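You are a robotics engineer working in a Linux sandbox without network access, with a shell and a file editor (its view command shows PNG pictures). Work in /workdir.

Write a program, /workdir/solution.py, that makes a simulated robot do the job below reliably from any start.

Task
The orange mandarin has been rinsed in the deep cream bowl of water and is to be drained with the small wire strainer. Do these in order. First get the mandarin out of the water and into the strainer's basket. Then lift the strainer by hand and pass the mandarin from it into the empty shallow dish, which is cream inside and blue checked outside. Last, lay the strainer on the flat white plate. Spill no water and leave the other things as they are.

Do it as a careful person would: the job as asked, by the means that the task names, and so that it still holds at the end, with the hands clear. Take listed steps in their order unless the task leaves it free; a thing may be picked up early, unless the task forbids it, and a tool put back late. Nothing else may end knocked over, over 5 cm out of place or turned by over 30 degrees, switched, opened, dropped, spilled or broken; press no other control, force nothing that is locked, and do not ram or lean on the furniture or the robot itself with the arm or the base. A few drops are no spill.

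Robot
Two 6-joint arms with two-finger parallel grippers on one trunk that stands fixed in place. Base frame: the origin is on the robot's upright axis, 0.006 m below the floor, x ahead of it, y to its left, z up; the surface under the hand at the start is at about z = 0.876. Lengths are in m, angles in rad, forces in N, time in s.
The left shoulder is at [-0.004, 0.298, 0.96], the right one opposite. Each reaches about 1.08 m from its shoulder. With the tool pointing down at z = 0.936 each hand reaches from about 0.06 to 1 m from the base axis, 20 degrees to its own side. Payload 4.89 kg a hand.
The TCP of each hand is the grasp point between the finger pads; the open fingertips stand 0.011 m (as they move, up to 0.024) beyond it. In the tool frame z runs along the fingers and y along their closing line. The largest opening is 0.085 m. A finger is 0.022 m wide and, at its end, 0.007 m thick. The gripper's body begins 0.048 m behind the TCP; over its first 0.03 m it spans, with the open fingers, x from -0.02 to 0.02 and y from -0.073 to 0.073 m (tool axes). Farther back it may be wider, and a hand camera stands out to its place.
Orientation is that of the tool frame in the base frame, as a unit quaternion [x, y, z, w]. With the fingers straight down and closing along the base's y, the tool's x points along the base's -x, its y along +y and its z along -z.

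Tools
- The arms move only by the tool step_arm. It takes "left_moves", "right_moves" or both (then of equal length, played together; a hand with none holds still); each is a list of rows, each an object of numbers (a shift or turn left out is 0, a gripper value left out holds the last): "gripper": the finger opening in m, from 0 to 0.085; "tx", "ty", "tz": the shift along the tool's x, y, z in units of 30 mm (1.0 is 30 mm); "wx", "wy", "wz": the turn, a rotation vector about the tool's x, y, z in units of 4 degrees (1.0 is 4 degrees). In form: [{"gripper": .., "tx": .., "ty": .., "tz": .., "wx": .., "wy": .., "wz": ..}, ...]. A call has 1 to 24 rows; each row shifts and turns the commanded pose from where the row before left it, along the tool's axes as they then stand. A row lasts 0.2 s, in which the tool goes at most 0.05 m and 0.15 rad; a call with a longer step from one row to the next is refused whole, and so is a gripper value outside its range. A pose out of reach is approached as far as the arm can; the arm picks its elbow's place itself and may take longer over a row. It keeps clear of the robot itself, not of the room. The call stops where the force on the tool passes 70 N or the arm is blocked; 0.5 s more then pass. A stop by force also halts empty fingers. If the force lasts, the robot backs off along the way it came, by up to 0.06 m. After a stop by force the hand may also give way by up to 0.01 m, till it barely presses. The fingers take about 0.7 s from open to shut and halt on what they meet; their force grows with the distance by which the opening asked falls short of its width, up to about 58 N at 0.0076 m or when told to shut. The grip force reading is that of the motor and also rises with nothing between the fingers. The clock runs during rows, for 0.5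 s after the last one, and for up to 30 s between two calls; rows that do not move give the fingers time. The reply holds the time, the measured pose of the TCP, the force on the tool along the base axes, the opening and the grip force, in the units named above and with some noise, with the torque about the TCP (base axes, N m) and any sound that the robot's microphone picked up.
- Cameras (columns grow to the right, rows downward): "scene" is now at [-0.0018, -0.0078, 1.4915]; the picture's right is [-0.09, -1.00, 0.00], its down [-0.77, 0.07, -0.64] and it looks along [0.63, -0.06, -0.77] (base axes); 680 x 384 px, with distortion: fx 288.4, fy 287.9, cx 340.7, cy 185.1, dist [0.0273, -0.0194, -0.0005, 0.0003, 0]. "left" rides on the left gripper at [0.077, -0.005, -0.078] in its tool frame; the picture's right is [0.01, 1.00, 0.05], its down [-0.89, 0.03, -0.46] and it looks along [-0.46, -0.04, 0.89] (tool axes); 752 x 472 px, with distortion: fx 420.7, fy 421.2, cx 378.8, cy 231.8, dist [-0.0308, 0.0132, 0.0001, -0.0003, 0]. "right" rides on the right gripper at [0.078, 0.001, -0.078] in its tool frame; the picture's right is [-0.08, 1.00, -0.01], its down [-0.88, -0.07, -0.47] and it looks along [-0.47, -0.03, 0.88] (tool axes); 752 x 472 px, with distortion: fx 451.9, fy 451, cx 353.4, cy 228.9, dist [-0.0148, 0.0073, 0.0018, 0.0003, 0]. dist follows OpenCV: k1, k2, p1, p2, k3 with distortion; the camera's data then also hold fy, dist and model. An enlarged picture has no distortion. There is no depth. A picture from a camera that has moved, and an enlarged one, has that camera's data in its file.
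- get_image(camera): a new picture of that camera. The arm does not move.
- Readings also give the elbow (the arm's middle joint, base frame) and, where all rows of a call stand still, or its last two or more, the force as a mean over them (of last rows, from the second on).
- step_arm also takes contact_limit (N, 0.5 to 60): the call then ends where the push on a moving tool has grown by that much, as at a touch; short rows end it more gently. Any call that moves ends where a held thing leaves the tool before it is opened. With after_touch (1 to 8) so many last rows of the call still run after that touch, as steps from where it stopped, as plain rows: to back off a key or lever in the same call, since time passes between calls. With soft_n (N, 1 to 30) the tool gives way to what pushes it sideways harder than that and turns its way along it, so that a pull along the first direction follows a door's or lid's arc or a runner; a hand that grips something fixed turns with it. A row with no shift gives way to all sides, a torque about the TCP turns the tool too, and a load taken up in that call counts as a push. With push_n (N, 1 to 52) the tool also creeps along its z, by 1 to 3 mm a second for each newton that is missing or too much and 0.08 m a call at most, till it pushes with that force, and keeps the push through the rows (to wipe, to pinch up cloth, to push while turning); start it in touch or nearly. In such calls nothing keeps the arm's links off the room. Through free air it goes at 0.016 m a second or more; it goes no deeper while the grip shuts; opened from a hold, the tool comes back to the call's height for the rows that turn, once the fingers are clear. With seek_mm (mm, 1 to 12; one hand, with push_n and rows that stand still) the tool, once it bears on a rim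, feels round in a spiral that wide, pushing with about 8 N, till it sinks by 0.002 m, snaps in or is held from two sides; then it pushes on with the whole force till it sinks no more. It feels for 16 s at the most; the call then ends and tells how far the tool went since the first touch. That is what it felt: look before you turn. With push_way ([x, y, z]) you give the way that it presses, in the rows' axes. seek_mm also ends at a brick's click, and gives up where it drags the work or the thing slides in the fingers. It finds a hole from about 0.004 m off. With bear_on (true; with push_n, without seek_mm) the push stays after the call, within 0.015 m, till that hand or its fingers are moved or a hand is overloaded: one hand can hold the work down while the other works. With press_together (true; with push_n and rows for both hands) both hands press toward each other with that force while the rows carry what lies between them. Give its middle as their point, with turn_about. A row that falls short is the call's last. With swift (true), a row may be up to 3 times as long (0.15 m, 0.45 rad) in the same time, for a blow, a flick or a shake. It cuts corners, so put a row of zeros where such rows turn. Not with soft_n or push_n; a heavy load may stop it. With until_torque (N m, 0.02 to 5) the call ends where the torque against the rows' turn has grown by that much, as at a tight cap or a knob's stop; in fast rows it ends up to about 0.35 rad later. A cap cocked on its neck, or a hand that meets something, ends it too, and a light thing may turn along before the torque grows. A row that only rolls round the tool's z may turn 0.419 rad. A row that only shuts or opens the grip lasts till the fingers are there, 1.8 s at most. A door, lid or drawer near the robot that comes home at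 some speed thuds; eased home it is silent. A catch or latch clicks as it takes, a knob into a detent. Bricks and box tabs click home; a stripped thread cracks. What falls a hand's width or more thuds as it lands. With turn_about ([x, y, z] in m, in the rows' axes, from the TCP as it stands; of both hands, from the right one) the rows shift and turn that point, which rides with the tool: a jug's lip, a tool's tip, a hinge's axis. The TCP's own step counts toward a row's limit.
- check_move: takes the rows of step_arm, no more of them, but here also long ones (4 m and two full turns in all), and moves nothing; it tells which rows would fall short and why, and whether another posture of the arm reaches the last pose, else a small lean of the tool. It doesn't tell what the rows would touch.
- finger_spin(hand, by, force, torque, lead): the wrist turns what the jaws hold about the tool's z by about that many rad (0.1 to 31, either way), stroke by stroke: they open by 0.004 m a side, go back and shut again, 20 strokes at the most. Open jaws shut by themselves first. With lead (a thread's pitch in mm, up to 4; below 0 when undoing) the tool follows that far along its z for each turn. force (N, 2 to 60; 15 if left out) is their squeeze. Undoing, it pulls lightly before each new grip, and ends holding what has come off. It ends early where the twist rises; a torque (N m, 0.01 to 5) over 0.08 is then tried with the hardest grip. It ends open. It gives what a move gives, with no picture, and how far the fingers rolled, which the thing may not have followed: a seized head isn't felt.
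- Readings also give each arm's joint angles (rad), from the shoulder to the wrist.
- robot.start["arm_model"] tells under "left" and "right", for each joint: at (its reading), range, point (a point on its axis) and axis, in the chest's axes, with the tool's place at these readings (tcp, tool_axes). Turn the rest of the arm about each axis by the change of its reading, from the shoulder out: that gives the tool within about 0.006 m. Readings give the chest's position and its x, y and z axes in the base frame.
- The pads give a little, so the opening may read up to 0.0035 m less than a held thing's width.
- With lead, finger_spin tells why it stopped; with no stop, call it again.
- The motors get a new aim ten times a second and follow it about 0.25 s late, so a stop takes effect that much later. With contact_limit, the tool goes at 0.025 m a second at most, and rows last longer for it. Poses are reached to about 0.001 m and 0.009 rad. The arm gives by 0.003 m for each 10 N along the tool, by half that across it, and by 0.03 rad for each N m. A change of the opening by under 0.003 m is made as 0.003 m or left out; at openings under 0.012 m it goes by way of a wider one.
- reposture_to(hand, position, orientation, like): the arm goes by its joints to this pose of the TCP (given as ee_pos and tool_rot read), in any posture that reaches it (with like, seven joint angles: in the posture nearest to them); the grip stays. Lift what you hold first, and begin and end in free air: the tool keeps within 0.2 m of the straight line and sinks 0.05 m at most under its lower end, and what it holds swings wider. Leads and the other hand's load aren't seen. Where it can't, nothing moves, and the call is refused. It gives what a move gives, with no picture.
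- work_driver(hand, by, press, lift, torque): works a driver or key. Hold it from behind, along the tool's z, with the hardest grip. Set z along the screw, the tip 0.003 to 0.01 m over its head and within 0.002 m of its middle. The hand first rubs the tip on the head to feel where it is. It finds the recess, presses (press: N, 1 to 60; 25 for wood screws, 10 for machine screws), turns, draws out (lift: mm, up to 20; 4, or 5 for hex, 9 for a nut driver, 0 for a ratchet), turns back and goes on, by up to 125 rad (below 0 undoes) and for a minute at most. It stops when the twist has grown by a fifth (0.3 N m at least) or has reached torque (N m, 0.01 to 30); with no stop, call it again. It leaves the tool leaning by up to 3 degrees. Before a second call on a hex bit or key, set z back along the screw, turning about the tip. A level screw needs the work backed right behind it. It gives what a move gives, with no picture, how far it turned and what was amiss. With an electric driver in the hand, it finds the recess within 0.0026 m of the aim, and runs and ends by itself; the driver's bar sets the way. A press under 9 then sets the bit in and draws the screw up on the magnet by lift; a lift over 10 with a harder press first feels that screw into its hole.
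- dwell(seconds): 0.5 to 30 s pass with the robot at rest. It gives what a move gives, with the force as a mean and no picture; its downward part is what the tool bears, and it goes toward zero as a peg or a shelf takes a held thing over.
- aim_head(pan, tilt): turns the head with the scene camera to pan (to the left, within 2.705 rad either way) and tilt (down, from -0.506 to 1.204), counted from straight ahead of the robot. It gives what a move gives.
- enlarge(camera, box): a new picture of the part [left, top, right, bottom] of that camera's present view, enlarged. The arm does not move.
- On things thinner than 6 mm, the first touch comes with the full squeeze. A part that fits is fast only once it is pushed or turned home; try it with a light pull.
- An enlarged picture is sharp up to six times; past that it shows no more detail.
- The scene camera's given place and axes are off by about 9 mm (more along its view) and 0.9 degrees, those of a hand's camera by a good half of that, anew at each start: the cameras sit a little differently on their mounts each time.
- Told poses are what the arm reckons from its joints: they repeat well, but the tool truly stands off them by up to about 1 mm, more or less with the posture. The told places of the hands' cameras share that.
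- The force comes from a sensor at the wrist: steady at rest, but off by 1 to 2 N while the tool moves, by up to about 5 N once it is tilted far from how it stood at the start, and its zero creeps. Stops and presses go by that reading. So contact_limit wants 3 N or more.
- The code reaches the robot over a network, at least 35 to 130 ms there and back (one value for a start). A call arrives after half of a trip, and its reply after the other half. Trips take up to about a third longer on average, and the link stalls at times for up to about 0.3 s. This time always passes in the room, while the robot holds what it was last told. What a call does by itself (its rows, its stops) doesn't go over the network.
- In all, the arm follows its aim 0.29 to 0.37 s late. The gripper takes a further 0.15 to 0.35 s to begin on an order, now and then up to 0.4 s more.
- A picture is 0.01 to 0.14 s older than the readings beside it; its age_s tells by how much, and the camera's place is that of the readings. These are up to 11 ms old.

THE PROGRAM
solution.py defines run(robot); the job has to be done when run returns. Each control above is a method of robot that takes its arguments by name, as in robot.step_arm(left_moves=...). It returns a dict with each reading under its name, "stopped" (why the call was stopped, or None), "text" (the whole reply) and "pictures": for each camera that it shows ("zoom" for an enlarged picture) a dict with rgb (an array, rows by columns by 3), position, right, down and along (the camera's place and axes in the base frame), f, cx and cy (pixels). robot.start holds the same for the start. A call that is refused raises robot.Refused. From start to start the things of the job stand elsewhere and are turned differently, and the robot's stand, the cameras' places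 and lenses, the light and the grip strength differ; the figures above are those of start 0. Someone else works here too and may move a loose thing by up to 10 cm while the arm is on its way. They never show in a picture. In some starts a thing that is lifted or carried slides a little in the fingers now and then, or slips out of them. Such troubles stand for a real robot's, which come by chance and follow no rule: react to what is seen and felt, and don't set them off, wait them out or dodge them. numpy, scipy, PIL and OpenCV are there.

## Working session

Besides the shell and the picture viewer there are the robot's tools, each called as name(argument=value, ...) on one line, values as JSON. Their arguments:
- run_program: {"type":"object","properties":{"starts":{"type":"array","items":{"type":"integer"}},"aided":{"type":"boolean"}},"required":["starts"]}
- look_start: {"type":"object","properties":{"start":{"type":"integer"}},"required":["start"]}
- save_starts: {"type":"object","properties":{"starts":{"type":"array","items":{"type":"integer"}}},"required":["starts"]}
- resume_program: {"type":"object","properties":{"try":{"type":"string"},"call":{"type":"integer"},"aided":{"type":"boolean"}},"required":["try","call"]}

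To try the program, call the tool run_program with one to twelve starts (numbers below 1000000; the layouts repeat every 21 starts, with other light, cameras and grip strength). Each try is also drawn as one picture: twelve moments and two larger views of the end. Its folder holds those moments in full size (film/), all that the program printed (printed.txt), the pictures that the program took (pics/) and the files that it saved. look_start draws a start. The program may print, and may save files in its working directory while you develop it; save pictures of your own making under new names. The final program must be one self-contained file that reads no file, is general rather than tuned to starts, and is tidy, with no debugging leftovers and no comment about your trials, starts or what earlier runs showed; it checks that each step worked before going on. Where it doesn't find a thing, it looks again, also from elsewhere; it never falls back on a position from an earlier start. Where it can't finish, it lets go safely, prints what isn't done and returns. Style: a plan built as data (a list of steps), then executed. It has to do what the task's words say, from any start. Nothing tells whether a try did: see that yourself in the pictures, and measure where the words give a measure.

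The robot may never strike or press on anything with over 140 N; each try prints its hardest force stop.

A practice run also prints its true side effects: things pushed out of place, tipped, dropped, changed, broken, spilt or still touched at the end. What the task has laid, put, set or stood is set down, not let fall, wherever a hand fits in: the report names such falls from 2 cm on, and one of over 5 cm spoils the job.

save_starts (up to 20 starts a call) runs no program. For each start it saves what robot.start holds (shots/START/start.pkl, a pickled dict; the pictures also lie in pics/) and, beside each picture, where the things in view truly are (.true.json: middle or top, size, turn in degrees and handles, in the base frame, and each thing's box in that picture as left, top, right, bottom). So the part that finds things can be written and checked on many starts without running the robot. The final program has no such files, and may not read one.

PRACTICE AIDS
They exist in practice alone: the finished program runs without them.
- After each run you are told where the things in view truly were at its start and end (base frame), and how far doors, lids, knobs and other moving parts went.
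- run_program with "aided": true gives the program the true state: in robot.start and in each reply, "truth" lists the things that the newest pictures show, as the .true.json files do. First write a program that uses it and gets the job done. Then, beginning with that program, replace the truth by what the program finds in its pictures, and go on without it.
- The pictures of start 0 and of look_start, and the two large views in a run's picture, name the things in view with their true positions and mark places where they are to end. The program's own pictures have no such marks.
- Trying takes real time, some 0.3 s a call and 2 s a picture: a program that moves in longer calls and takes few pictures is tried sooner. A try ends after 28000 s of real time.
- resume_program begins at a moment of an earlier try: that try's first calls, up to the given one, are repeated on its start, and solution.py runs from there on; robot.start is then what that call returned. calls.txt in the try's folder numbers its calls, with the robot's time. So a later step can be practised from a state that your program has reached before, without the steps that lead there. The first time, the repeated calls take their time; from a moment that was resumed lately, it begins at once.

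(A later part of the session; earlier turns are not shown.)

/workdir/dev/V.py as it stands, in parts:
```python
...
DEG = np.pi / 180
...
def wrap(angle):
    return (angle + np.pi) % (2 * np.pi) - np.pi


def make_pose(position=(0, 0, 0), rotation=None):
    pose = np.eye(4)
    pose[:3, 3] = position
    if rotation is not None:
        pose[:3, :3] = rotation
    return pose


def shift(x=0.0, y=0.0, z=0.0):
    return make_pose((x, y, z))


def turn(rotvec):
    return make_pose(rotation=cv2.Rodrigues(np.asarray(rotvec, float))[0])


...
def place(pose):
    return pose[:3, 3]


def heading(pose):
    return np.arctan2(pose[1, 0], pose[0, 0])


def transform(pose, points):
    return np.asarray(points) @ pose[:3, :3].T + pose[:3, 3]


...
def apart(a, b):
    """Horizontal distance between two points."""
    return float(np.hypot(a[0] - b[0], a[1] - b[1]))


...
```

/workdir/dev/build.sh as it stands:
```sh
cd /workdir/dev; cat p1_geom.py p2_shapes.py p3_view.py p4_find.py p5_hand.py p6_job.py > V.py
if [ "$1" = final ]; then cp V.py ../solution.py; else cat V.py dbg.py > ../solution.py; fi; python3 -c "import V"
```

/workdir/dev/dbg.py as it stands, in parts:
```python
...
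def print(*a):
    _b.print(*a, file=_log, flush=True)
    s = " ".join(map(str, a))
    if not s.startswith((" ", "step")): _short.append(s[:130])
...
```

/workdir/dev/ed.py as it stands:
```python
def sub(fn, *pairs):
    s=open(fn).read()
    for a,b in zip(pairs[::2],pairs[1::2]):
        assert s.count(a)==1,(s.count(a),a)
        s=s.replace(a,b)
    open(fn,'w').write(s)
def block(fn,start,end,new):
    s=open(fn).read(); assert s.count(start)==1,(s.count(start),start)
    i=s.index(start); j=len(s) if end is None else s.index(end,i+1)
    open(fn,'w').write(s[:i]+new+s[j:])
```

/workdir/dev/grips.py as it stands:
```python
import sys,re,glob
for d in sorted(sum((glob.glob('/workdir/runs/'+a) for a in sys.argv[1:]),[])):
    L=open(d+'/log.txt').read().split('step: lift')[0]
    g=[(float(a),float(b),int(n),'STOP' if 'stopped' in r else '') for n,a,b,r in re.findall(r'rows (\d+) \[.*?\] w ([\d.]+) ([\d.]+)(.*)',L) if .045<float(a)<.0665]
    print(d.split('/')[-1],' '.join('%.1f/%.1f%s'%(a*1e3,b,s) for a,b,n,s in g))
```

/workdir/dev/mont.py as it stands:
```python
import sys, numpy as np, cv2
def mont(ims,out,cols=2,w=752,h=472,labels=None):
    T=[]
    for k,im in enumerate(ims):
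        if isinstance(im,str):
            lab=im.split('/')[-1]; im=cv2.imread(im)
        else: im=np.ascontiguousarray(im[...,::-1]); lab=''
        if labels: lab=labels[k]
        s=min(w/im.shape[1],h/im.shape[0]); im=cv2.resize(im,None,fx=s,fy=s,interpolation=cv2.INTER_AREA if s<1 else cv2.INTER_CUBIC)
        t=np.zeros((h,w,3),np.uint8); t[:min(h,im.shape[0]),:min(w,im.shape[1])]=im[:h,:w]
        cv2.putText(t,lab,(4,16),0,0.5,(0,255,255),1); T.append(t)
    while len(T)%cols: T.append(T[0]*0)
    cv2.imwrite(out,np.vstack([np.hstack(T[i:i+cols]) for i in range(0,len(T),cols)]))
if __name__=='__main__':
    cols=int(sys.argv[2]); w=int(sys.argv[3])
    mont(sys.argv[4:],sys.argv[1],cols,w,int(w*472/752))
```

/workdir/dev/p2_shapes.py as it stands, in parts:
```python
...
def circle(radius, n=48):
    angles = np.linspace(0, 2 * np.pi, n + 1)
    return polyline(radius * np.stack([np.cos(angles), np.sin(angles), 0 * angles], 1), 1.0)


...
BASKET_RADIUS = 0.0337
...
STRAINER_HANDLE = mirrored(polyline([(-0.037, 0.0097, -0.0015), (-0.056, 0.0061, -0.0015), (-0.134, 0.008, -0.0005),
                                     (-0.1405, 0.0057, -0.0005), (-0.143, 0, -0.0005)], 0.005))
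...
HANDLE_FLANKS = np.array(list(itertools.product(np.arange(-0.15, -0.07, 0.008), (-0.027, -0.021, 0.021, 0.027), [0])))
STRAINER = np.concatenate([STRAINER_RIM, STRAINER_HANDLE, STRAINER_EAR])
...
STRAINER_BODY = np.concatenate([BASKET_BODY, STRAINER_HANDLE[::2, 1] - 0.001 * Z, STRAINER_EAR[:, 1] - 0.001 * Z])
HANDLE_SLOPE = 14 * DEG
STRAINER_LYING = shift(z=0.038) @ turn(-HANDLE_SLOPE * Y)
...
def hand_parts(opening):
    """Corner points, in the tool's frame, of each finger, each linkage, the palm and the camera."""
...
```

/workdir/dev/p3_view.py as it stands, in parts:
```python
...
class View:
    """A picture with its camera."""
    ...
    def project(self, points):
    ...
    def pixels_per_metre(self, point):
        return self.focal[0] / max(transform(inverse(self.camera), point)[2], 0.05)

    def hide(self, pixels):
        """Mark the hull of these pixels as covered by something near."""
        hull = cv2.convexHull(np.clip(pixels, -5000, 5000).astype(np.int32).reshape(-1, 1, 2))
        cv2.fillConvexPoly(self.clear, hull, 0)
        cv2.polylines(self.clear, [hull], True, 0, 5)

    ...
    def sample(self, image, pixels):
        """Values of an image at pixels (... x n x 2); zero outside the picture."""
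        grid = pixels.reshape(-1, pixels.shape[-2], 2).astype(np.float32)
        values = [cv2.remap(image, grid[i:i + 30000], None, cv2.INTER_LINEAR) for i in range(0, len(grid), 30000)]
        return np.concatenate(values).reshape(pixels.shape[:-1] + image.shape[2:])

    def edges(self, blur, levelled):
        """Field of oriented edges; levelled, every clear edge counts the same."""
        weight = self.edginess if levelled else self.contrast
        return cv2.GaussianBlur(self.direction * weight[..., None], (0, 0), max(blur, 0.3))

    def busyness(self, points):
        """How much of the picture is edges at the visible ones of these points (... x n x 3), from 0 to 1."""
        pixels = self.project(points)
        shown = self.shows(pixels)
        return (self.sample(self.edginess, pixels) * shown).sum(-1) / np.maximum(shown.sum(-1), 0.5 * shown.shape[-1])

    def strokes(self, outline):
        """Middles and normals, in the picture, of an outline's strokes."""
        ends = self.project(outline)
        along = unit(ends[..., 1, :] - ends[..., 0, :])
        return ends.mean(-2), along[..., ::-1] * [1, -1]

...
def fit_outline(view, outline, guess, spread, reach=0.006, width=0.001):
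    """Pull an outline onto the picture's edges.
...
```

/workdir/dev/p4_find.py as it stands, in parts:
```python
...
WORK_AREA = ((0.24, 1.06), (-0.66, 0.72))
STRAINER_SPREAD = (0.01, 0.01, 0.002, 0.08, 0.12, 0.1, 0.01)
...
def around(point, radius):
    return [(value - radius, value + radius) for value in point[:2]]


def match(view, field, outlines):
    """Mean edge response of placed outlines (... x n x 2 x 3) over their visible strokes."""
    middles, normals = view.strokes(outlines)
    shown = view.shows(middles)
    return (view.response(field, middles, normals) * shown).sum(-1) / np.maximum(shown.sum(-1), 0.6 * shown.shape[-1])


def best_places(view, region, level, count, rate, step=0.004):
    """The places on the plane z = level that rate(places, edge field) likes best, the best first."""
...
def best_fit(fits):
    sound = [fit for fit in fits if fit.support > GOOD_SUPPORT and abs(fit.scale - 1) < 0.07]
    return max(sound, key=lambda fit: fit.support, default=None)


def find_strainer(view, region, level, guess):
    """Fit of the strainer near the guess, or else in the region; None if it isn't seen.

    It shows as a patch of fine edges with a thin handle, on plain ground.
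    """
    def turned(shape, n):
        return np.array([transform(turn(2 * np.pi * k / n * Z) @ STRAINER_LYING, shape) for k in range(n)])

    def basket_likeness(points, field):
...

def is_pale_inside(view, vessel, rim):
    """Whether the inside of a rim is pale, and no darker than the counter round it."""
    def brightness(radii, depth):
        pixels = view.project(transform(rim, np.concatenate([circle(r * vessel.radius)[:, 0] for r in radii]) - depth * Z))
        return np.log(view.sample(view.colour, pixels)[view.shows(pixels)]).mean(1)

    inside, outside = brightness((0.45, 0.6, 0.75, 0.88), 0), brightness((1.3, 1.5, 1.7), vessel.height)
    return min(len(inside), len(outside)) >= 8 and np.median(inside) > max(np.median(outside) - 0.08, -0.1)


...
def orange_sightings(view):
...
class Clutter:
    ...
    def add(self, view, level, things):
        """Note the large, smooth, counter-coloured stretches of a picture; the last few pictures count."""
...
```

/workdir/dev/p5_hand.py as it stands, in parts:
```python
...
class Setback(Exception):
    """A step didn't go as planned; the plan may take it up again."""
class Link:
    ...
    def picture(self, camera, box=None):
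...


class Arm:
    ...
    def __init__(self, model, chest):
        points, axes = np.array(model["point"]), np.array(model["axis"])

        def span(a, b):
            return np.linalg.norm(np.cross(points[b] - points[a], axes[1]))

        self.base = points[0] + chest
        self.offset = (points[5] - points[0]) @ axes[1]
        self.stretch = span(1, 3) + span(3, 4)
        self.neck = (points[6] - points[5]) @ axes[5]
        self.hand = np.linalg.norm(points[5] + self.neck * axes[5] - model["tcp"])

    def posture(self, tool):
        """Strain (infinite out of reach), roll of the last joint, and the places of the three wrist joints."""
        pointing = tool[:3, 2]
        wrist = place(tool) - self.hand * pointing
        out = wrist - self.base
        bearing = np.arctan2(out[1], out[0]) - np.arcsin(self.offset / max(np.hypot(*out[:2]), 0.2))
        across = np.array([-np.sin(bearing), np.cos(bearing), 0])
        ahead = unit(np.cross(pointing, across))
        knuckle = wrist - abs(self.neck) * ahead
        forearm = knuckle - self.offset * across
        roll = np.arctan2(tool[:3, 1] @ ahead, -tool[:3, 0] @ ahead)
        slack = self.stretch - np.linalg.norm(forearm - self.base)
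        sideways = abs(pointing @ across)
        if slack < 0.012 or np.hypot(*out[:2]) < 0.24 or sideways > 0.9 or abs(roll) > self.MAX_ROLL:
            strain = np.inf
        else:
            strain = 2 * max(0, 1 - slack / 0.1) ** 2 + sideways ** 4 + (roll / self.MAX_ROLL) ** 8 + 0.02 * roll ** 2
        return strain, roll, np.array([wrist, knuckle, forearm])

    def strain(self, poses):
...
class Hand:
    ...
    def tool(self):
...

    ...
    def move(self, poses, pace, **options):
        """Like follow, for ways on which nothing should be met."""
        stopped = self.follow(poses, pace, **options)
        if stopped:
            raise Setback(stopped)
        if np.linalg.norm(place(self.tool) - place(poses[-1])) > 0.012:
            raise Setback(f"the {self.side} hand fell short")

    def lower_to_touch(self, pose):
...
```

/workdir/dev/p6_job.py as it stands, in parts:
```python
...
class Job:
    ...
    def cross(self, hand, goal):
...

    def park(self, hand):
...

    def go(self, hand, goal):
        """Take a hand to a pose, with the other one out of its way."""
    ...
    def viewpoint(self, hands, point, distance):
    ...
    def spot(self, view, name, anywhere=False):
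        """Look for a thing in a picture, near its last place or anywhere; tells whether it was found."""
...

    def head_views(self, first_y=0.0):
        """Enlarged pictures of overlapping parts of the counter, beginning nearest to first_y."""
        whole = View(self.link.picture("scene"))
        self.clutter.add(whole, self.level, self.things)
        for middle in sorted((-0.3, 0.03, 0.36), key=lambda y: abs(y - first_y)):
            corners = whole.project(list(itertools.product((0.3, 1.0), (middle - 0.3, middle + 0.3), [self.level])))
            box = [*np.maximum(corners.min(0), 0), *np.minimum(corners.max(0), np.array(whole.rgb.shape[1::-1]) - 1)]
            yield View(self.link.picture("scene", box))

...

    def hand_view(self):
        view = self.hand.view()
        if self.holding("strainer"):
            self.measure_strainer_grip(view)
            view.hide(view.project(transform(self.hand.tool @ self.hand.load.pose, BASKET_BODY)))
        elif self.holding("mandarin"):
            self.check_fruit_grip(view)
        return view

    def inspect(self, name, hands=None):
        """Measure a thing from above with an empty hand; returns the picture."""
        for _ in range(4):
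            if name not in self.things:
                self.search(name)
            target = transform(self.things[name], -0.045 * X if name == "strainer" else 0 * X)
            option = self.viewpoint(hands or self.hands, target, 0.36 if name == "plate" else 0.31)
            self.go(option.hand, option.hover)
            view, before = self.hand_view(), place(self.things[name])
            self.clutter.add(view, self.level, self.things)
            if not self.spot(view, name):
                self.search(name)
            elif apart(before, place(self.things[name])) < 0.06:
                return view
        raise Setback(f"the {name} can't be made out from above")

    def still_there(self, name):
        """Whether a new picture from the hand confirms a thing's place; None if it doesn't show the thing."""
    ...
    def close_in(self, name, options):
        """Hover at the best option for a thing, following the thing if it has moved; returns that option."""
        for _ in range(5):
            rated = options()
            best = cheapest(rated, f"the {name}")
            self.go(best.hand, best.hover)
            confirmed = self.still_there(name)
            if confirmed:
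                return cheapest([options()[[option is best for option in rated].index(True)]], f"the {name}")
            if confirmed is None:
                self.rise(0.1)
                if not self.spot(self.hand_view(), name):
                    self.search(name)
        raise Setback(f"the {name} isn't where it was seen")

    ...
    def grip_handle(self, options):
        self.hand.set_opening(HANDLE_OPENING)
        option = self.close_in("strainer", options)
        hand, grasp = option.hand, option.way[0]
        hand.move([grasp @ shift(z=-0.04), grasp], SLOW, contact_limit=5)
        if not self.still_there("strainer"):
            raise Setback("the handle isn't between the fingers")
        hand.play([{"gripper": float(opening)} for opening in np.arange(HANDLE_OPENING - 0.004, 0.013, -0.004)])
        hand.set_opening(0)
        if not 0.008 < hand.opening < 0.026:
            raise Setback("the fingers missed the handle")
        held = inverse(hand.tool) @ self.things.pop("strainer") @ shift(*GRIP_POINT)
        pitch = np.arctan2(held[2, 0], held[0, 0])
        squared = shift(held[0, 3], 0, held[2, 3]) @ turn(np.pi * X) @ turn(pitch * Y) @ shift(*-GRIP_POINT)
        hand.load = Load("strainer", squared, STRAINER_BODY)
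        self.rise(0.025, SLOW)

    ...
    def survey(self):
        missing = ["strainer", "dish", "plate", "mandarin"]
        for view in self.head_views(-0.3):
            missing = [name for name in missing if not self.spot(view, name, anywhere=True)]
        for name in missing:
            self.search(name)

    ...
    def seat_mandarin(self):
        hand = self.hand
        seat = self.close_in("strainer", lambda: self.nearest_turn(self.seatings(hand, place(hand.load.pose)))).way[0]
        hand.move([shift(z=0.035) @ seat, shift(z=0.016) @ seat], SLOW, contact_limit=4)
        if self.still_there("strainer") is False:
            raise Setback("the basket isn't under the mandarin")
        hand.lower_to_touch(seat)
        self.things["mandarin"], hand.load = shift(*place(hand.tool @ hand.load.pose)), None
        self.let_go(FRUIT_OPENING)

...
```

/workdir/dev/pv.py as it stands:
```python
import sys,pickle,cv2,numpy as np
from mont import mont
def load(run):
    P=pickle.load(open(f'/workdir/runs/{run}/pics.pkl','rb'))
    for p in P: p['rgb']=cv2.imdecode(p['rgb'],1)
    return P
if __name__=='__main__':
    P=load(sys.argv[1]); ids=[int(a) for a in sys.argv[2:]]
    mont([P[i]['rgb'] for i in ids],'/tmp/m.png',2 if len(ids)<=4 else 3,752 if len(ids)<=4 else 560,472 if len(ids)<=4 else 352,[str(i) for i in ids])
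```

```bash
cd /workdir/dev; python3 - <<'E'
from ed import *
block('p4_find.py','def find_strainer','def is_pale_inside','''def strainer_hints(view, region, level):
    """Rough poses at which the strainer may lie, each with a score, the best first.

    It shows as a tangle of fine edges, or the mandarin, within a ring that has a thin handle, on plain ground.
    """
    def turned(shape, n):
        return np.array([transform(turn(2 * np.pi * k / n * Z) @ STRAINER_LYING, shape) for k in range(n)])

    def basket_likeness(points, field):
        rim = match(view, field, points[:, None, None, None] + turned(circle(BASKET_RADIUS, 14), 4)).max(1)
        inside, outside = (points[:, None] + circle(radius, 16)[:, 0] + 0.025 * Z for radius in (0.02, 0.06))
        return rim + 3 * view.mean_at(tangle, inside) + view.mean_at(plain, outside) - 1

    blur = 0.004 * view.pixels_per_metre([*np.mean(region, 1), level])
    tangle = cv2.GaussianBlur(view.edginess, (0, 0), blur) - np.linalg.norm(view.edges(blur, levelled=True), axis=2)
    tangle, plain = np.minimum(tangle + view.orange, 0.3), (1 - view.edginess) * view.clear
    wires, flanks = turned(STRAINER_HANDLE, 120), turned(HANDLE_FLANKS, 120)
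    hints = []
    for point in best_places(view, region, level, 12, basket_likeness):
        field = view.edges(0.0025 * view.pixels_per_metre(point), levelled=True)
        scores = basket_likeness(point[None], field) + match(view, field, wires + point) + 2 * view.mean_at(plain, flanks + point)
        hints.append((scores.max(), shift(*point) @ turn(2 * np.pi * scores.argmax() / len(scores) * Z) @ STRAINER_LYING))
    return sorted(hints, key=lambda hint: -hint[0])


def find_strainer(view, region, level, guess):
    """Fit of the strainer near the guess, or else in the region; None if it isn't seen."""
    def fitted(pose):
        fit = fit_outline(view, STRAINER, pose, STRAINER_SPREAD)
        crowding = view.mean_at(view.edginess * view.clear, transform(fit.pose, HANDLE_FLANKS))
        return fit._replace(support=fit.support - max(0, crowding - 0.25))

    def rocked(pose):
        return shift(*place(pose)) @ turn(heading(pose) * Z)

    fits = [] if guess is None else [fitted(guess), fitted(rocked(guess))]
    if any(fit.support > 0.75 for fit in fits):
        return best_fit(fits)
    poses = [pose for _, pose in strainer_hints(view, region, level)[:3]]
    fits += [fit for fit in map(fitted, poses + [rocked(pose) for pose in poses[:1]])
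             if view.mean_at(view.clear, transform(fit.pose, STRAINER[:, 0])) > 0.5]
    return best_fit(fits)


''')
block('p3_view.py','    def busyness','    def strokes','''    def mean_at(self, image, points):
        """Mean of an image where these points (... x n x 3) show in it."""
        return self.sample(image, self.project(points)).mean(-1)

''')
sub('p5_hand.py','''        self.hand = np.linalg.norm(points[5] + self.neck * axes[5] - model["tcp"])
''','''        self.hand = np.linalg.norm(points[5] + self.neck * axes[5] - model["tcp"])
        self.other_upper_arm = self.base * [1, -0.7, 1]
        self.unreached = []

    def wrist(self, tool):
        return place(tool) - self.hand * tool[:3, 2]
''','''        pointing = tool[:3, 2]
        wrist = place(tool) - self.hand * pointing
''','''        pointing, wrist = tool[:3, 2], self.wrist(tool)
''','''        if slack < 0.012 or np.hypot(*out[:2]) < 0.24 or sideways > 0.9 or abs(roll) > self.MAX_ROLL:
''','''        gap = min(apart(joint, self.other_upper_arm) for joint in (wrist, knuckle, forearm))
        if slack < 0.012 or gap < 0.2 or np.hypot(*out[:2]) < 0.24 or sideways > 0.9 or abs(roll) > self.MAX_ROLL:
''','''+ 0.02 * roll ** 2
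''','''+ 0.02 * roll ** 2
            strain += 100 * max(0, 0.3 - gap) + 20 * sum(np.linalg.norm(wrist - miss) < 0.06 for miss in self.unreached)
''','''            raise Setback(f"the {self.side} hand fell short")
''','''            self.arm.unreached.append(self.arm.wrist(poses[-1]))
            raise Setback(f"the {self.side} hand fell short")
''')
block('p6_job.py','    def head_views','    def hand_view','''    def head_views(self, name):
        """Enlarged pictures of parts of the counter, the likeliest for that thing first."""
        def enlarged(region):
            corners = whole.project(list(itertools.product(*region, [self.level + 0.02])))
            box = np.clip([corners.min(0), corners.max(0)], 0, np.subtract(whole.rgb.shape[1::-1], 1))
            return View(self.link.picture("scene", box.ravel()))

        whole = View(self.link.picture("scene"))
        self.clutter.add(whole, self.level, self.things)
        parts = (enlarged(((0.3, 1.0), (y - 0.3, y + 0.3))) for y in self.nearest_first(name, (-0.3, 0.03, 0.36)))
        if name != "strainer":
            return parts
        # Its wires are told from other things only in a close-up.
        hints = sorted((hint for part in parts for hint in strainer_hints(part, WORK_AREA, self.level)[:3]),
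                       key=lambda hint: -hint[0])
        return (enlarged(around(transform(pose, STRAINER_MIDDLE), 0.12)) for _, pose in hints[:5])

    def nearest_first(self, name, ys):
        last_y = self.things[name][1, 3] if name in self.things else 0.0
        return sorted(ys, key=lambda y: abs(y - last_y))

    def search_views(self, name):
        """Pictures from ever other places: the head's, the head's with the arm moved aside, then the hands' from above."""
        yield from self.head_views(name)
        if self.hand.load:
            for aside in (-0.12, 0.24):
                self.cross(self.hand, shift(-0.03, aside if self.hand.side == "right" else -aside, 0.06) @ self.hand.tool)
                yield from self.head_views(name)
                yield self.hand_view()
            return
        self.park(self.hand)
        yield from self.head_views(name)
        for y, x in itertools.product(self.nearest_first(name, (-0.44, -0.22, 0.0, 0.22, 0.44)), (0.48, 0.76)):
            option = self.viewpoint(self.hands, np.array([x, y, self.level]), 0.45)
            self.go(option.hand, option.hover)
            yield self.hand_view()

    def search(self, name, views=None):
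        """Find a thing anywhere; views that are passed in again go on after the picture that showed it."""
        if not any(self.spot(view, name, anywhere=True) for view in views or self.search_views(name)):
            raise Setback(f"the {name} is nowhere to be seen")

''')
sub('p6_job.py','''        for _ in range(4):
            if name not in self.things:
                self.search(name)
            target = transform(self.things[name], -0.045 * X if name == "strainer" else 0 * X)
''','''        views = self.search_views(name)
        for _ in range(6):
            target = transform(self.things[name], STRAINER_MIDDLE) if name == "strainer" else place(self.things[name])
''','''            if not self.spot(view, name):
                self.search(name)
''','''            if not self.spot(view, name):
                self.search(name, views)
''','''        for _ in range(5):
            rated = options()
''','''        views = self.search_views(name)
        for _ in range(6):
            rated = options()
''','''                    self.search(name)
        raise''','''                    self.search(name, views)
        raise''','''        missing = ["strainer", "dish", "plate", "mandarin"]
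        for view in self.head_views(-0.3):
            missing = [name for name in missing if not self.spot(view, name, anywhere=True)]
        for name in missing:
''','''        for name in ("mandarin", "dish", "plate", "strainer"):
''')
sub('p2_shapes.py','''HANDLE_SLOPE = 14''','''STRAINER_MIDDLE = np.array([-0.045, 0, 0])
HANDLE_SLOPE = 14''')
E
bash build.sh
cat > h6.py <<'E'
import sys,glob,pickle,time; from V import *; from pv import load
from multiprocessing import Pool
cv2.setNumThreads(1)
def one(run):
    P=load(run); T=[p['T'] for p in P if 'strainer' in p['T']][0]
    tr=lambda pose,T,d=.05: apart(transform(pose,[-.0475,0,0]),T['strainer']['centre'])<d and abs(wrap(heading(pose)-T['strainer']['yaw']*DEG))<.3
    ks=[k for k,p in enumerate(P) if p['cam']=='scene' and p['f']>400][:3]
    H=sorted([h for k in ks for h in strainer_hints(View(P[k]),WORK_AREA,.87)[:3]],key=lambda h:-h[0])
    s=run+' '+''.join('T' if tr(h[1],T) else 'f' for h in H)+' %.2f/%.2f '%(max([h[0] for h in H if tr(h[1],T)],default=0),max([h[0] for h in H if not tr(h[1],T)],default=0))
    lev=T['strainer']['foot_top_z'][0]
    for k,p in enumerate(P):
        if p['cam']=='scene' or k<8: continue
        v=View(p); h=p['cam']; tool=make_pose(p['read'][h+'_ee_pos'],Rotation.from_quat(p['read'][h+'_tool_rot']).as_matrix())
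        c=p['T']['strainer']['centre']
        if c[2]>lev+.05: continue
        for part in hand_parts(p['read'][h+'_grip_width'])[:4]: v.hide(v.project(transform(tool,part)))
        for x in orange_sightings(v): v.hide(x.hull)
        vis=(np.abs(v.project(np.array(c))-[376,236])<[376,236]).all()
        f=find_strainer(v,WORK_AREA,T['dish']['foot_top_z'][0] if 'dish' in T else .87,None)
        s+=('+' if f and tr(f.pose,p['T'],.02) else ' WRONG%d(%.2f) '%(k,f.support) if f else ' miss%d '%k if vis else '.')
    return s
if __name__=='__main__':
    runs=[r.split('/')[-2] for g in sys.argv[1:] for r in sorted(glob.glob(f'../runs/{g}/pics.pkl'))]
    print('\n'.join(Pool(2).map(one,runs)))
E
time python3 h6.py '009_*' '010_*' '023_*' | cut -c1-170
```

```text
009_start0 TTfffffff 3.33/2.82 +... miss13  miss14 + miss16  miss17  miss18 + miss30  miss31  miss32 +
009_start1 TTfffffff 3.44/2.91 +... miss13  miss14 +++ miss18  miss19 + miss31  miss32  miss33 +
009_start11 TTTTfffff 3.39/2.86 +... miss13  miss14 + miss16  miss17  miss18  WRONG30(0.86) 
009_start2 TTfffffff 3.67/2.85 +... miss13  miss14 +++++++++
010_start10 TTfffffff 3.32/2.89 +.... miss14 ++ miss17  miss18  miss19 ++ miss31  miss32 +
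010_start2 TTfffffff 3.65/2.83 +... miss13  miss14 + miss16  miss17  miss18 +
010_start3 TTfffffff 3.31/2.80 .+... miss16  miss17 + miss19  miss20  miss21 ++ miss33  miss34 +
010_start4 TTfffffff 3.25/2.82 +... miss13  miss14 ++ miss17  miss18  miss19 + WRONG31(0.80)  miss32  miss33  miss34 +
010_start5 TTfffffff 3.47/2.74 .+... miss16  miss17 + miss19  miss20  miss21 + miss32  miss33  miss34  miss35  miss36 +
010_start6 TTfffffff 3.50/2.90 +... miss13  miss14 ++ miss17  miss18 ++ miss30  miss31 +
010_start7 TTTffffff 3.38/2.79 +... miss13  miss14 ++ miss17  miss18  miss19 ++ miss55  miss56 +
010_start8 TTfffffff 3.50/2.81 +... miss13  miss14 + miss16  miss17  miss18 +. miss30  miss33 + miss35  miss36 +
010_start9 TTffffffT 3.05/2.83 +... miss13  miss14 +++ miss18  miss19 + miss45  miss46  miss47 +
023_start12 TTfffffff 3.03/2.79 ................................
023_start13 TTfffffff 3.68/2.88 +... miss13  miss14 + miss16  miss17  miss18 +
023_start14 TfTffffff 3.55/2.95 +... miss13  miss14 ++ miss17  miss18 + miss29 + miss31  miss32 +
023_start15 TTffTffff 3.51/2.95 +.... miss14 ++ miss17  miss18 +
023_start16 TTTffffff 3.39/2.91 ................................
023_start17 TTTTTffff 3.30/2.69 +... miss13  miss14 + miss16  miss17  miss18 +
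023_start18 TTfffffff 3.73/2.88 +... miss13  miss14 +++ miss18  miss19 ++ miss30  miss31 +
023_start19 TTfffffff 3.71/2.82 +... miss13  miss14 ++ miss17  miss18 +
023_start20 Tffffffff 3.53/3.24 +... miss13  miss14 +++++++++++++++++
023_start4 TTffffTff 3.18/2.81 +... miss14  miss15 ++ miss18  miss19  miss20 + miss31  miss32  miss33 +
023_start7 TTTffffff 3.39/2.79 +... miss13  miss14 ++ miss17  miss18  miss19 + miss30  miss31  miss32 +
real	2m41.188s
user	4m55.914s
sys	0m10.537s
```

```bash
cd /workdir/dev; cat > st.py <<'E'
import sys,glob,re
# per step: best support of each look ('!' = not found)
for f in sorted(glob.glob('/workdir/runs/%s/log.txt'%sys.argv[1]),key=lambda f:int(re.findall(r'start(\d+)',f)[0])):
    s=f.split('/')[-2][4:]
    for l in open(f):
        if l.startswith('step'): s+=' |'+l.split()[1]
        elif l.startswith('Setback'): s+=' <<'+l[9:50].strip()+'>>'
        elif l.startswith(('  spot','  grip s')) and 'mandarin' not in l[:16] and 'bowl' not in l[:12]:
            v=[float(x) for x in re.findall(r'\((?:np.float\d+\()?(-?[\d.]+)\)?, ',l)]
            s+=' %s%s%d'%('!' if 'False' in l else '',l.split()[1][0] if 'spot' in l else 'g',100*max(v,default=0))
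        elif l.startswith('  spot mandarin'): s+=' !m' if 'False' in l else ' m'
    print(s[:int(sys.argv[2]) if len(sys.argv)>2 else 330])
E
python3 st.py '023*' | grep -v "start12\|start16\|start20"; python3 grips.py '023*' | cut -c1-200
```

```text
start4 |get |find s83 d100 !p42 !m p100 m |feel |take s97 m m |set s83 s88 s91 s89 m |lift s94 s95 s100 g100 |tip g94 d92 g94 d88 g94 g94 d75 g81 g80 d89 m |take g83 g91 s85 s90 s93 g98 |lay g100 p96 g100 p92 p100 s86 |withdraw
start7 |get |find s88 d97 !p0 !m p100 m |feel |take s93 m m |set s89 s92 s97 s97 m |lift s92 s89 s100 g86 |tip g98 d87 g89 d86 g89 g96 !d49 g86 g94 d93 m |take g92 g95 s92 s98 s96 g94 |lay g86 p96 g88 p92 p98 s96 |withdraw
start13 |get |find s97 d100 !p48 !m p100 m |feel |take s95 m m |set s93 s98 s81 s83 m |lift s92 s96 g95 |tip g95 d95 g96 d89 g98 g92 d83 g100 g100 d94 m |take g100 g100 |lay g95 p96 g98 p93 p94 s87 |withdraw
start14 |get |find s95 d88 !p38 !m p92 m |feel |take s91 m m |set s95 s95 s88 s88 m |lift s98 s88 g89 |tip g92 d92 g95 d96 g95 g87 d80 g96 g93 d88 m |take g94 g93 s90 s98 s98 s97 g95 |lay g96 p95 g92 p97 p98 s83 |withdraw
start15 |get |find s94 d65 !p51 !m p100 m |feel |take s85 m m |set s81 s91 s88 s88 m |lift s98 s100 g98 |tip g94 d83 g92 d91 g94 g100 !d33 g100 g100 d79 m |take g100 g100 |lay g99 p100 g100 p89 p96 s91 |withdraw
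start17 |get |find s79 d96 !p0 !m p100 m |feel |take s92 m m |set s83 s84 s85 s89 m |lift s94 s100 g93 |tip g100 d100 g95 d100 g95 g95 !d57 g88 g92 d98 m |take g92 g92 |lay g90 p96 g95 p96 p90 s79 |withdraw
start18 |get |find s97 d90 !p47 !m p100 m |feel |take s99 m m |set s73 s83 s82 s82 m |lift s90 s97 s100 g98 |tip g96 d75 g96 g91 d74 g87 g89 d87 m |take g89 g89 s90 s95 s96 g100 |lay g94 p92 g95 p100 p96 s84 |withdraw
start19 |get |find s95 d77 !p0 !m p100 m |feel |take s91 m m |set s83 s87 s88 s91 m |lift s93 s99 g81 |tip g87 d90 g85 d90 g86 g87 !d46 g90 g100 d95 m |take g100 g100 |lay g95 p100 g93 p93 p92 s84 |withdraw
023_start12 
023_start13 57.9/10.9 57.9/10.5 57.9/11.3 57.9/10.6 57.9/11.4
023_start14 60.1/22.5 60.1/22.2 60.1/21.7 60.1/21.6 60.1/21.7 60.1/22.3
023_start15 56.9/19.8 56.9/19.8 56.9/19.3 56.9/19.4 56.9/18.8 56.9/19.0
023_start16 
023_start17 59.1/25.7 59.1/25.0 59.1/24.5 59.1/24.5 59.1/24.6 59.1/24.8
023_start18 57.6/35.4 57.6/34.2 57.6/34.6 57.6/34.7 57.6/34.8 57.6/34.8
023_start19 58.3/25.3 58.3/25.0 58.3/24.4 58.0/23.6 58.0/24.0 58.0/24.0
023_start20 58.8/31.9 58.8/31.4 58.8/31.4 58.8/31.2 58.8/31.1 58.8/30.9
023_start4 57.6/17.2 57.6/16.5 57.6/16.6 57.6/16.6 57.6/16.5 57.6/16.6
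023_start7 56.7/22.6 56.7/21.9 56.7/22.0 56.7/21.9 56.7/22.1 56.7/22.7
```

```bash
cd /workdir/dev; cat > gr2.py <<'E'
import sys,glob,re
for f in sorted(glob.glob('/workdir/runs/%s/log.txt'%sys.argv[1]),key=lambda f:int(re.findall(r'start(\d+)',f)[0])):
    t=open(f).read(); L=[(h,float(w)*1e3,float(F)) for h,w,F in re.findall(r't\d+ (left|right) rows .*? w ([\d.]+) ([\d.]+)',t)]
    fr=[x for x in L if 45<x[1]<66 and x[2]>3]; hd={h:F for h,w,F in L if w<25 and F>10}
    op=[x[1] for x in L if 75<x[1]<79]
    if fr: print(f.split('/')[-2],fr[0][0],'fruit %.1f/%.1f..%.1f/%.1f'%(*fr[0][1:],*fr[-1][1:]),'open',round(op[0],1),'handle',hd)
E
python3 gr2.py '023*'; python3 - <<'E'
import sys; sys.path.insert(0,'/workdir/dev')
from pv import *
for s in (4,13,14,17,18,20):
    P=load('023_start%d'%s); print(s,P[-1]['T']['mandarin']['size'],P[-1]['T']['dish']['size'],P[-1]['T']['strainer']['size'])
E
```

```text
023_start4 left fruit 57.6/17.2..57.6/16.6 open 77.7 handle {'right': 45.8, 'left': 45.7}
023_start7 left fruit 56.7/22.6..56.7/22.7 open 76.8 handle {'right': 91.5, 'left': 77.9}
023_start13 left fruit 57.9/10.9..57.9/11.4 open 77.7 handle {'left': 18.5}
023_start14 right fruit 60.1/22.5..60.1/22.3 open 77.2 handle {'right': 45.0, 'left': 45.2}
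023_start15 left fruit 56.9/19.8..56.9/19.0 open 77.6 handle {'left': 95.7}
023_start17 right fruit 59.1/25.7..59.1/24.8 open 77.3 handle {'right': 45.8}
023_start18 left fruit 57.6/35.4..57.6/34.8 open 77.6 handle {'right': 83.5, 'left': 71.9}
023_start19 left fruit 58.3/25.3..58.0/24.0 open 77.8 handle {'left': 59.0}
023_start20 right fruit 58.8/31.9..58.8/30.9 open 77.3 handle {}
4 [0.062, 0.062, 0.046] [0.132, 0.129, 0.031] [0.184, 0.065, 0.047]
13 [0.062, 0.062, 0.046] [0.132, 0.129, 0.031] [0.184, 0.065, 0.047]
14 [0.062, 0.062, 0.046] [0.132, 0.129, 0.031] [0.184, 0.065, 0.047]
17 [0.062, 0.062, 0.046] [0.132, 0.129, 0.031] [0.184, 0.065, 0.047]
18 [0.062, 0.062, 0.046] [0.132, 0.129, 0.031] [0.184, 0.065, 0.047]
20 [0.062, 0.062, 0.046] [0.132, 0.129, 0.031] [0.184, 0.065, 0.047]
```

```bash
cd /workdir; for s in 13 14 15 18 20; do echo -n "$s: "; grep -B3 -m1 -E "w 0.0(5[0-9]|60)[0-9]* [0-9][0-9]" runs/023_start$s/log.txt | grep "#" | tail -2 | head -1 | cut -c1-90; done; cat > solution.py <<'E'
import numpy as np, json
def run(robot):
    h='left' if robot.start['left_ee_pos'][2]<1.0 else 'right'
    def go(rows,**kw):
        r=robot.step_arm(**{h+'_moves':rows},**kw)
        return '%.1f/%.0f%s'%(r[h+'_grip_width']*1e3,r[h+'_grasp_force'],'!' if r['stopped'] else '')
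    for T in [57.5,56.5,55.5,54.5,53.5,52.5,56.5]:
        s=''
        for k in range(3):
            a=go([{'gripper':T/1e3}]); b=go([{}]*8); go([{'gripper':.077}]); s+=' '+a+'>'+b
        print(T,s)
E
```

```text
13:     #30 t55 left rows 18 [0.4697, 0.2333, 0.9081] w 0.0777 0.1 F [-0.3, -0.2, 0.1] q6 1.26
14:     #29 t51 right rows 18 [0.5178, 0.0963, 0.9045] w 0.0772 0.0 F [0.0, 0.2, 1.1] q6 -0.98
15:     #29 t50 left rows 18 [0.4233, 0.2373, 0.9171] w 0.0776 0.1 F [0.6, -0.2, 0.4] q6 0.972
18:     #29 t52 left rows 18 [0.4666, 0.2535, 0.9136] w 0.0772 0.0 F [0.3, -0.9, 0.8] q6 -1.35
20:     #28 t49 right rows 18 [0.4936, 0.1941, 0.9101] w 0.0773 0.0 F [0.4, 0.1, 0.6] q6 0.34 
```

resume_program(try="023_start18", call=29)

```text
start 18: the program ran to its end; ended at 166 s after 63 calls; force stops 0; side effects: mandarin broken; the hand isn't clear of mandarin; picture: runs/025_start18/film.png
truly, at the start (base frame, m): mandarin middle [0.466, 0.254, 0.903], turned -93.0 degrees; tea strainer middle [0.501, -0.156, 0.895], turned 96.0 degrees; checked dish middle [0.521, 0.063, 0.887], turned -77.0 degrees; side plate middle [0.784, 0.353, 0.882], turned -100.0 degrees; cereal bowl middle [0.466, 0.254, 0.906], turned -93.0 degrees; tea bag middle [0.647, 0.3, 0.875]; tea bag middle [0.651, 0.235, 0.875]; enamel mug middle [0.665, 0.125, 0.912], turned -166.0 degrees; enamel mug middle [0.72, -0.024, 0.912], turned -124.0 degrees
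truly, at the end (base frame, m): mandarin middle [0.464, 0.253, 0.903], turned -93.0 degrees; tea strainer middle [0.501, -0.156, 0.895], turned 96.0 degrees; checked dish middle [0.521, 0.063, 0.887], turned -77.0 degrees; side plate middle [0.784, 0.353, 0.882], turned -100.0 degrees; cereal bowl middle [0.466, 0.254, 0.906], turned -93.0 degrees; tea bag middle [0.651, 0.235, 0.875]; tea bag middle [0.647, 0.3, 0.875]; enamel mug middle [0.665, 0.125, 0.912], turned -166.0 degrees; utensil drawer middle [0.491, 0.458, 0.742], slid to 0.0 (shut 0.0, open 0.36); enamel mug middle [0.72, -0.024, 0.912], turned -124.0 degrees; sugar bowl middle [0.886, 0.181, 0.906], turned -100.0 degrees; sugar bowl lid middle [0.886, 0.181, 0.952], turned -100.0 degrees
truly, parts that move: dial turns from 0 (shut) to 355 (open) degrees: 0 at the start, 0 to 0 on the way, 0 at the end; utensil drawer slides from 0 (shut) to 360 (open) mm: 0 at the start, 0 to 0 on the way, 0 at the end; linen drawer slides from 0 (shut) to 360 (open) mm: 0 at the start, 0 to 0 on the way, 0 at the end
57.5  59.2/11>59.2/11 57.2/47>62.4/2! 58.4/2>58.4/2
56.5  57.6/7>57.6/7 59.2/1!>57.6/3 57.2/5>57.2/5
55.5  56.4/11>56.4/10 64.0/0!>56.0/6 55.2/12>55.2/11
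54.5  63.2/0!>55.2/8 54.8/11>54.8/12 55.6/6!>55.6/4
53.5  54.8/9>54.8/10 54.8/9>54.8/9 54.8/9>54.8/8
52.5  54.4/12>54.4/12 53.2/0!>54.4/12 54.4/16>54.4/16
56.5  56.8/1>56.8/0 56.8/0>56.8/0 56.8/0>56.8/0
```

resume_program(try="023_start15", call=29)

```text
start 15: the program ran to its end; ended at 163 s after 63 calls; force stops 0; side effects: the hand isn't clear of mandarin; picture: runs/026_start15/film.png
truly, at the start (base frame, m): mandarin middle [0.423, 0.235, 0.906], turned -96.0 degrees; tea strainer middle [0.448, -0.123, 0.899], turned -93.0 degrees; checked dish middle [0.406, 0.08, 0.89], turned 94.0 degrees; side plate middle [0.669, 0.467, 0.885], turned 7.0 degrees; tea bag middle [0.601, 0.311, 0.878]; tea bag middle [0.604, 0.246, 0.878]; cereal bowl middle [0.423, 0.235, 0.909], turned -96.0 degrees; enamel mug middle [0.669, 0.166, 0.915], turned 113.0 degrees; sponge middle [0.677, -0.415, 0.891]; lid middle [0.937, 0.364, 1.085], turned -54.0 degrees; enamel mug middle [0.612, -0.023, 0.915], turned -112.0 degrees; sugar bowl lid middle [0.807, 0.122, 0.957], turned -56.0 degrees; milk pan middle [0.824, -0.3, 0.924], turned 105.0 degrees; sugar bowl middle [0.807, 0.122, 0.91], turned -56.0 degrees; still water bottle middle [0.937, 0.364, 0.981], turned -54.0 degrees
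truly, at the end (base frame, m): mandarin middle [0.423, 0.235, 0.906], turned -98.0 degrees; tea strainer middle [0.448, -0.123, 0.899], turned -93.0 degrees; checked dish middle [0.406, 0.08, 0.89], turned 94.0 degrees; side plate middle [0.669, 0.467, 0.885], turned 7.0 degrees; cereal bowl middle [0.423, 0.235, 0.909], turned -96.0 degrees; tea bag middle [0.604, 0.246, 0.878]; tea bag middle [0.601, 0.311, 0.878]; enamel mug middle [0.669, 0.166, 0.915], turned 113.0 degrees; utensil drawer middle [0.446, 0.47, 0.745], slid to 0.0 (shut 0.0, open 0.36); enamel mug middle [0.612, -0.023, 0.915], turned -112.0 degrees; sugar bowl middle [0.807, 0.122, 0.91], turned -56.0 degrees; sugar bowl lid middle [0.807, 0.122, 0.957], turned -56.0 degrees; draining board middle [0.626, -0.63, 0.88], turned -84.0 degrees
truly, parts that move: dial turns from 0 (shut) to 355 (open) degrees: 0 at the start, 0 to 0 on the way, 0 at the end; utensil drawer slides from 0 (shut) to 360 (open) mm: 0 at the start, 0 to 0 on the way, 0 at the end; linen drawer slides from 0 (shut) to 360 (open) mm: 0 at the start, 0 to 0 on the way, 0 at the end
57.5  58.9/8>58.9/8 58.9/9>58.9/9 58.9/10>58.9/9
56.5  58.1/12>58.1/12 58.5/11>58.5/11 58.5/10>58.5/10
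55.5  58.1/14>58.1/14 57.7/16>57.7/16 57.7/16>57.7/15
54.5  57.7/18>57.7/17 57.7/18>57.7/18 57.7/18>57.7/19
53.5  56.9/21>56.2/23 56.6/20>56.6/21 56.6/20>56.6/19
52.5  55.8/22>55.8/22 55.4/24>55.4/24 55.8/22>55.8/21
56.5  57.3/5>57.3/5 56.9/8>56.9/8 57.3/5>57.3/5
```

```bash
cd /workdir; sed -i 's/for T in \[.*\]:/for T in [52.5]:/; s/range(3)/range(2)/' solution.py
```

```text
(no output)
```

resume_program(try="023_start18", call=29)

```text
start 18: the program ran to its end; ended at 64 s after 6 calls; force stops 0; side effects: the hand isn't clear of mandarin; picture: runs/027_start18/film.png
truly, at the start (base frame, m): mandarin middle [0.466, 0.254, 0.903], turned -93.0 degrees; tea strainer middle [0.501, -0.156, 0.895], turned 96.0 degrees; checked dish middle [0.521, 0.063, 0.887], turned -77.0 degrees; side plate middle [0.784, 0.353, 0.882], turned -100.0 degrees; cereal bowl middle [0.466, 0.254, 0.906], turned -93.0 degrees; tea bag middle [0.647, 0.3, 0.875]; tea bag middle [0.651, 0.235, 0.875]; enamel mug middle [0.665, 0.125, 0.912], turned -166.0 degrees; enamel mug middle [0.72, -0.024, 0.912], turned -124.0 degrees
truly, at the end (base frame, m): mandarin middle [0.466, 0.254, 0.903], turned -93.0 degrees; tea strainer middle [0.501, -0.156, 0.895], turned 96.0 degrees; checked dish middle [0.521, 0.063, 0.887], turned -77.0 degrees; side plate middle [0.784, 0.353, 0.882], turned -100.0 degrees; cereal bowl middle [0.466, 0.254, 0.906], turned -93.0 degrees; tea bag middle [0.651, 0.235, 0.875]; tea bag middle [0.647, 0.3, 0.875]; enamel mug middle [0.665, 0.125, 0.912], turned -166.0 degrees; utensil drawer middle [0.491, 0.458, 0.742], slid to 0.0 (shut 0.0, open 0.36); enamel mug middle [0.72, -0.024, 0.912], turned -124.0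 degrees; sugar bowl middle [0.886, 0.181, 0.906], turned -100.0 degrees; sugar bowl lid middle [0.886, 0.181, 0.952], turned -100.0 degrees
truly, parts that move: utensil drawer slides from 0 (shut) to 360 (open) mm: 0 at the start, 0 to 0 on the way, 0 at the end
52.5  56.8/43>56.8/43 56.0/38>56.0/38
```

resume_program(try="023_start20", call=28)

```text
start 20: the program ran to its end; ended at 61 s after 6 calls; force stops 0; side effects: the hand isn't clear of mandarin; picture: runs/028_start20/film.png
truly, at the start (base frame, m): mandarin middle [0.492, 0.194, 0.9], turned -107.0 degrees; tea strainer middle [0.431, -0.297, 0.892], turned 45.0 degrees; checked dish middle [0.526, -0.021, 0.884], turned -153.0 degrees; side plate middle [0.824, 0.281, 0.879], turned 50.0 degrees; cereal bowl middle [0.492, 0.194, 0.903], turned -107.0 degrees; milk pan middle [0.677, -0.396, 0.917], turned 48.0 degrees; sponge middle [0.655, -0.452, 0.885]; enamel mug middle [0.654, -0.076, 0.909], turned -144.0 degrees; tea bag middle [0.668, 0.168, 0.872]; tea bag middle [0.674, 0.233, 0.872]
truly, at the end (base frame, m): mandarin middle [0.492, 0.193, 0.9], turned -106.0 degrees; checked dish middle [0.526, -0.021, 0.884], turned -153.0 degrees; side plate middle [0.824, 0.281, 0.879], turned 50.0 degrees; cereal bowl middle [0.492, 0.194, 0.903], turned -107.0 degrees; tea bag middle [0.668, 0.168, 0.872]; tea bag middle [0.674, 0.233, 0.872]; utensil drawer middle [0.543, 0.412, 0.739], slid to 0.0 (shut 0.0, open 0.36); enamel mug middle [0.753, 0.071, 0.909], turned 134.0 degrees; enamel mug middle [0.654, -0.076, 0.909], turned -144.0 degrees; sugar bowl middle [0.879, 0.07, 0.902], turned -122.0 degrees; sugar bowl lid middle [0.879, 0.07, 0.947],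 turned -122.0 degrees
truly, parts that move: utensil drawer slides from 0 (shut) to 360 (open) mm: 0 at the start, 0 to 0 on the way, 0 at the end; dial turns from 0 (shut) to 355 (open) degrees: 0 at the start, 0 to 0 on the way, 0 at the end; linen drawer slides from 0 (shut) to 360 (open) mm: 0 at the start, 0 to 0 on the way, 0 at the end
52.5  58.4/40>58.4/40 58.4/40>58.4/40
```

```bash
cd /workdir/dev; python3 - <<'E'
from ed import *
sub('p6_job.py','''        if self.still_there("strainer") is False:
            raise Setback("the basket isn't under''','''        if not self.still_there("strainer"):
            raise Setback("the basket isn't under''')
E
bash build.sh
```

```text
(no output)
```

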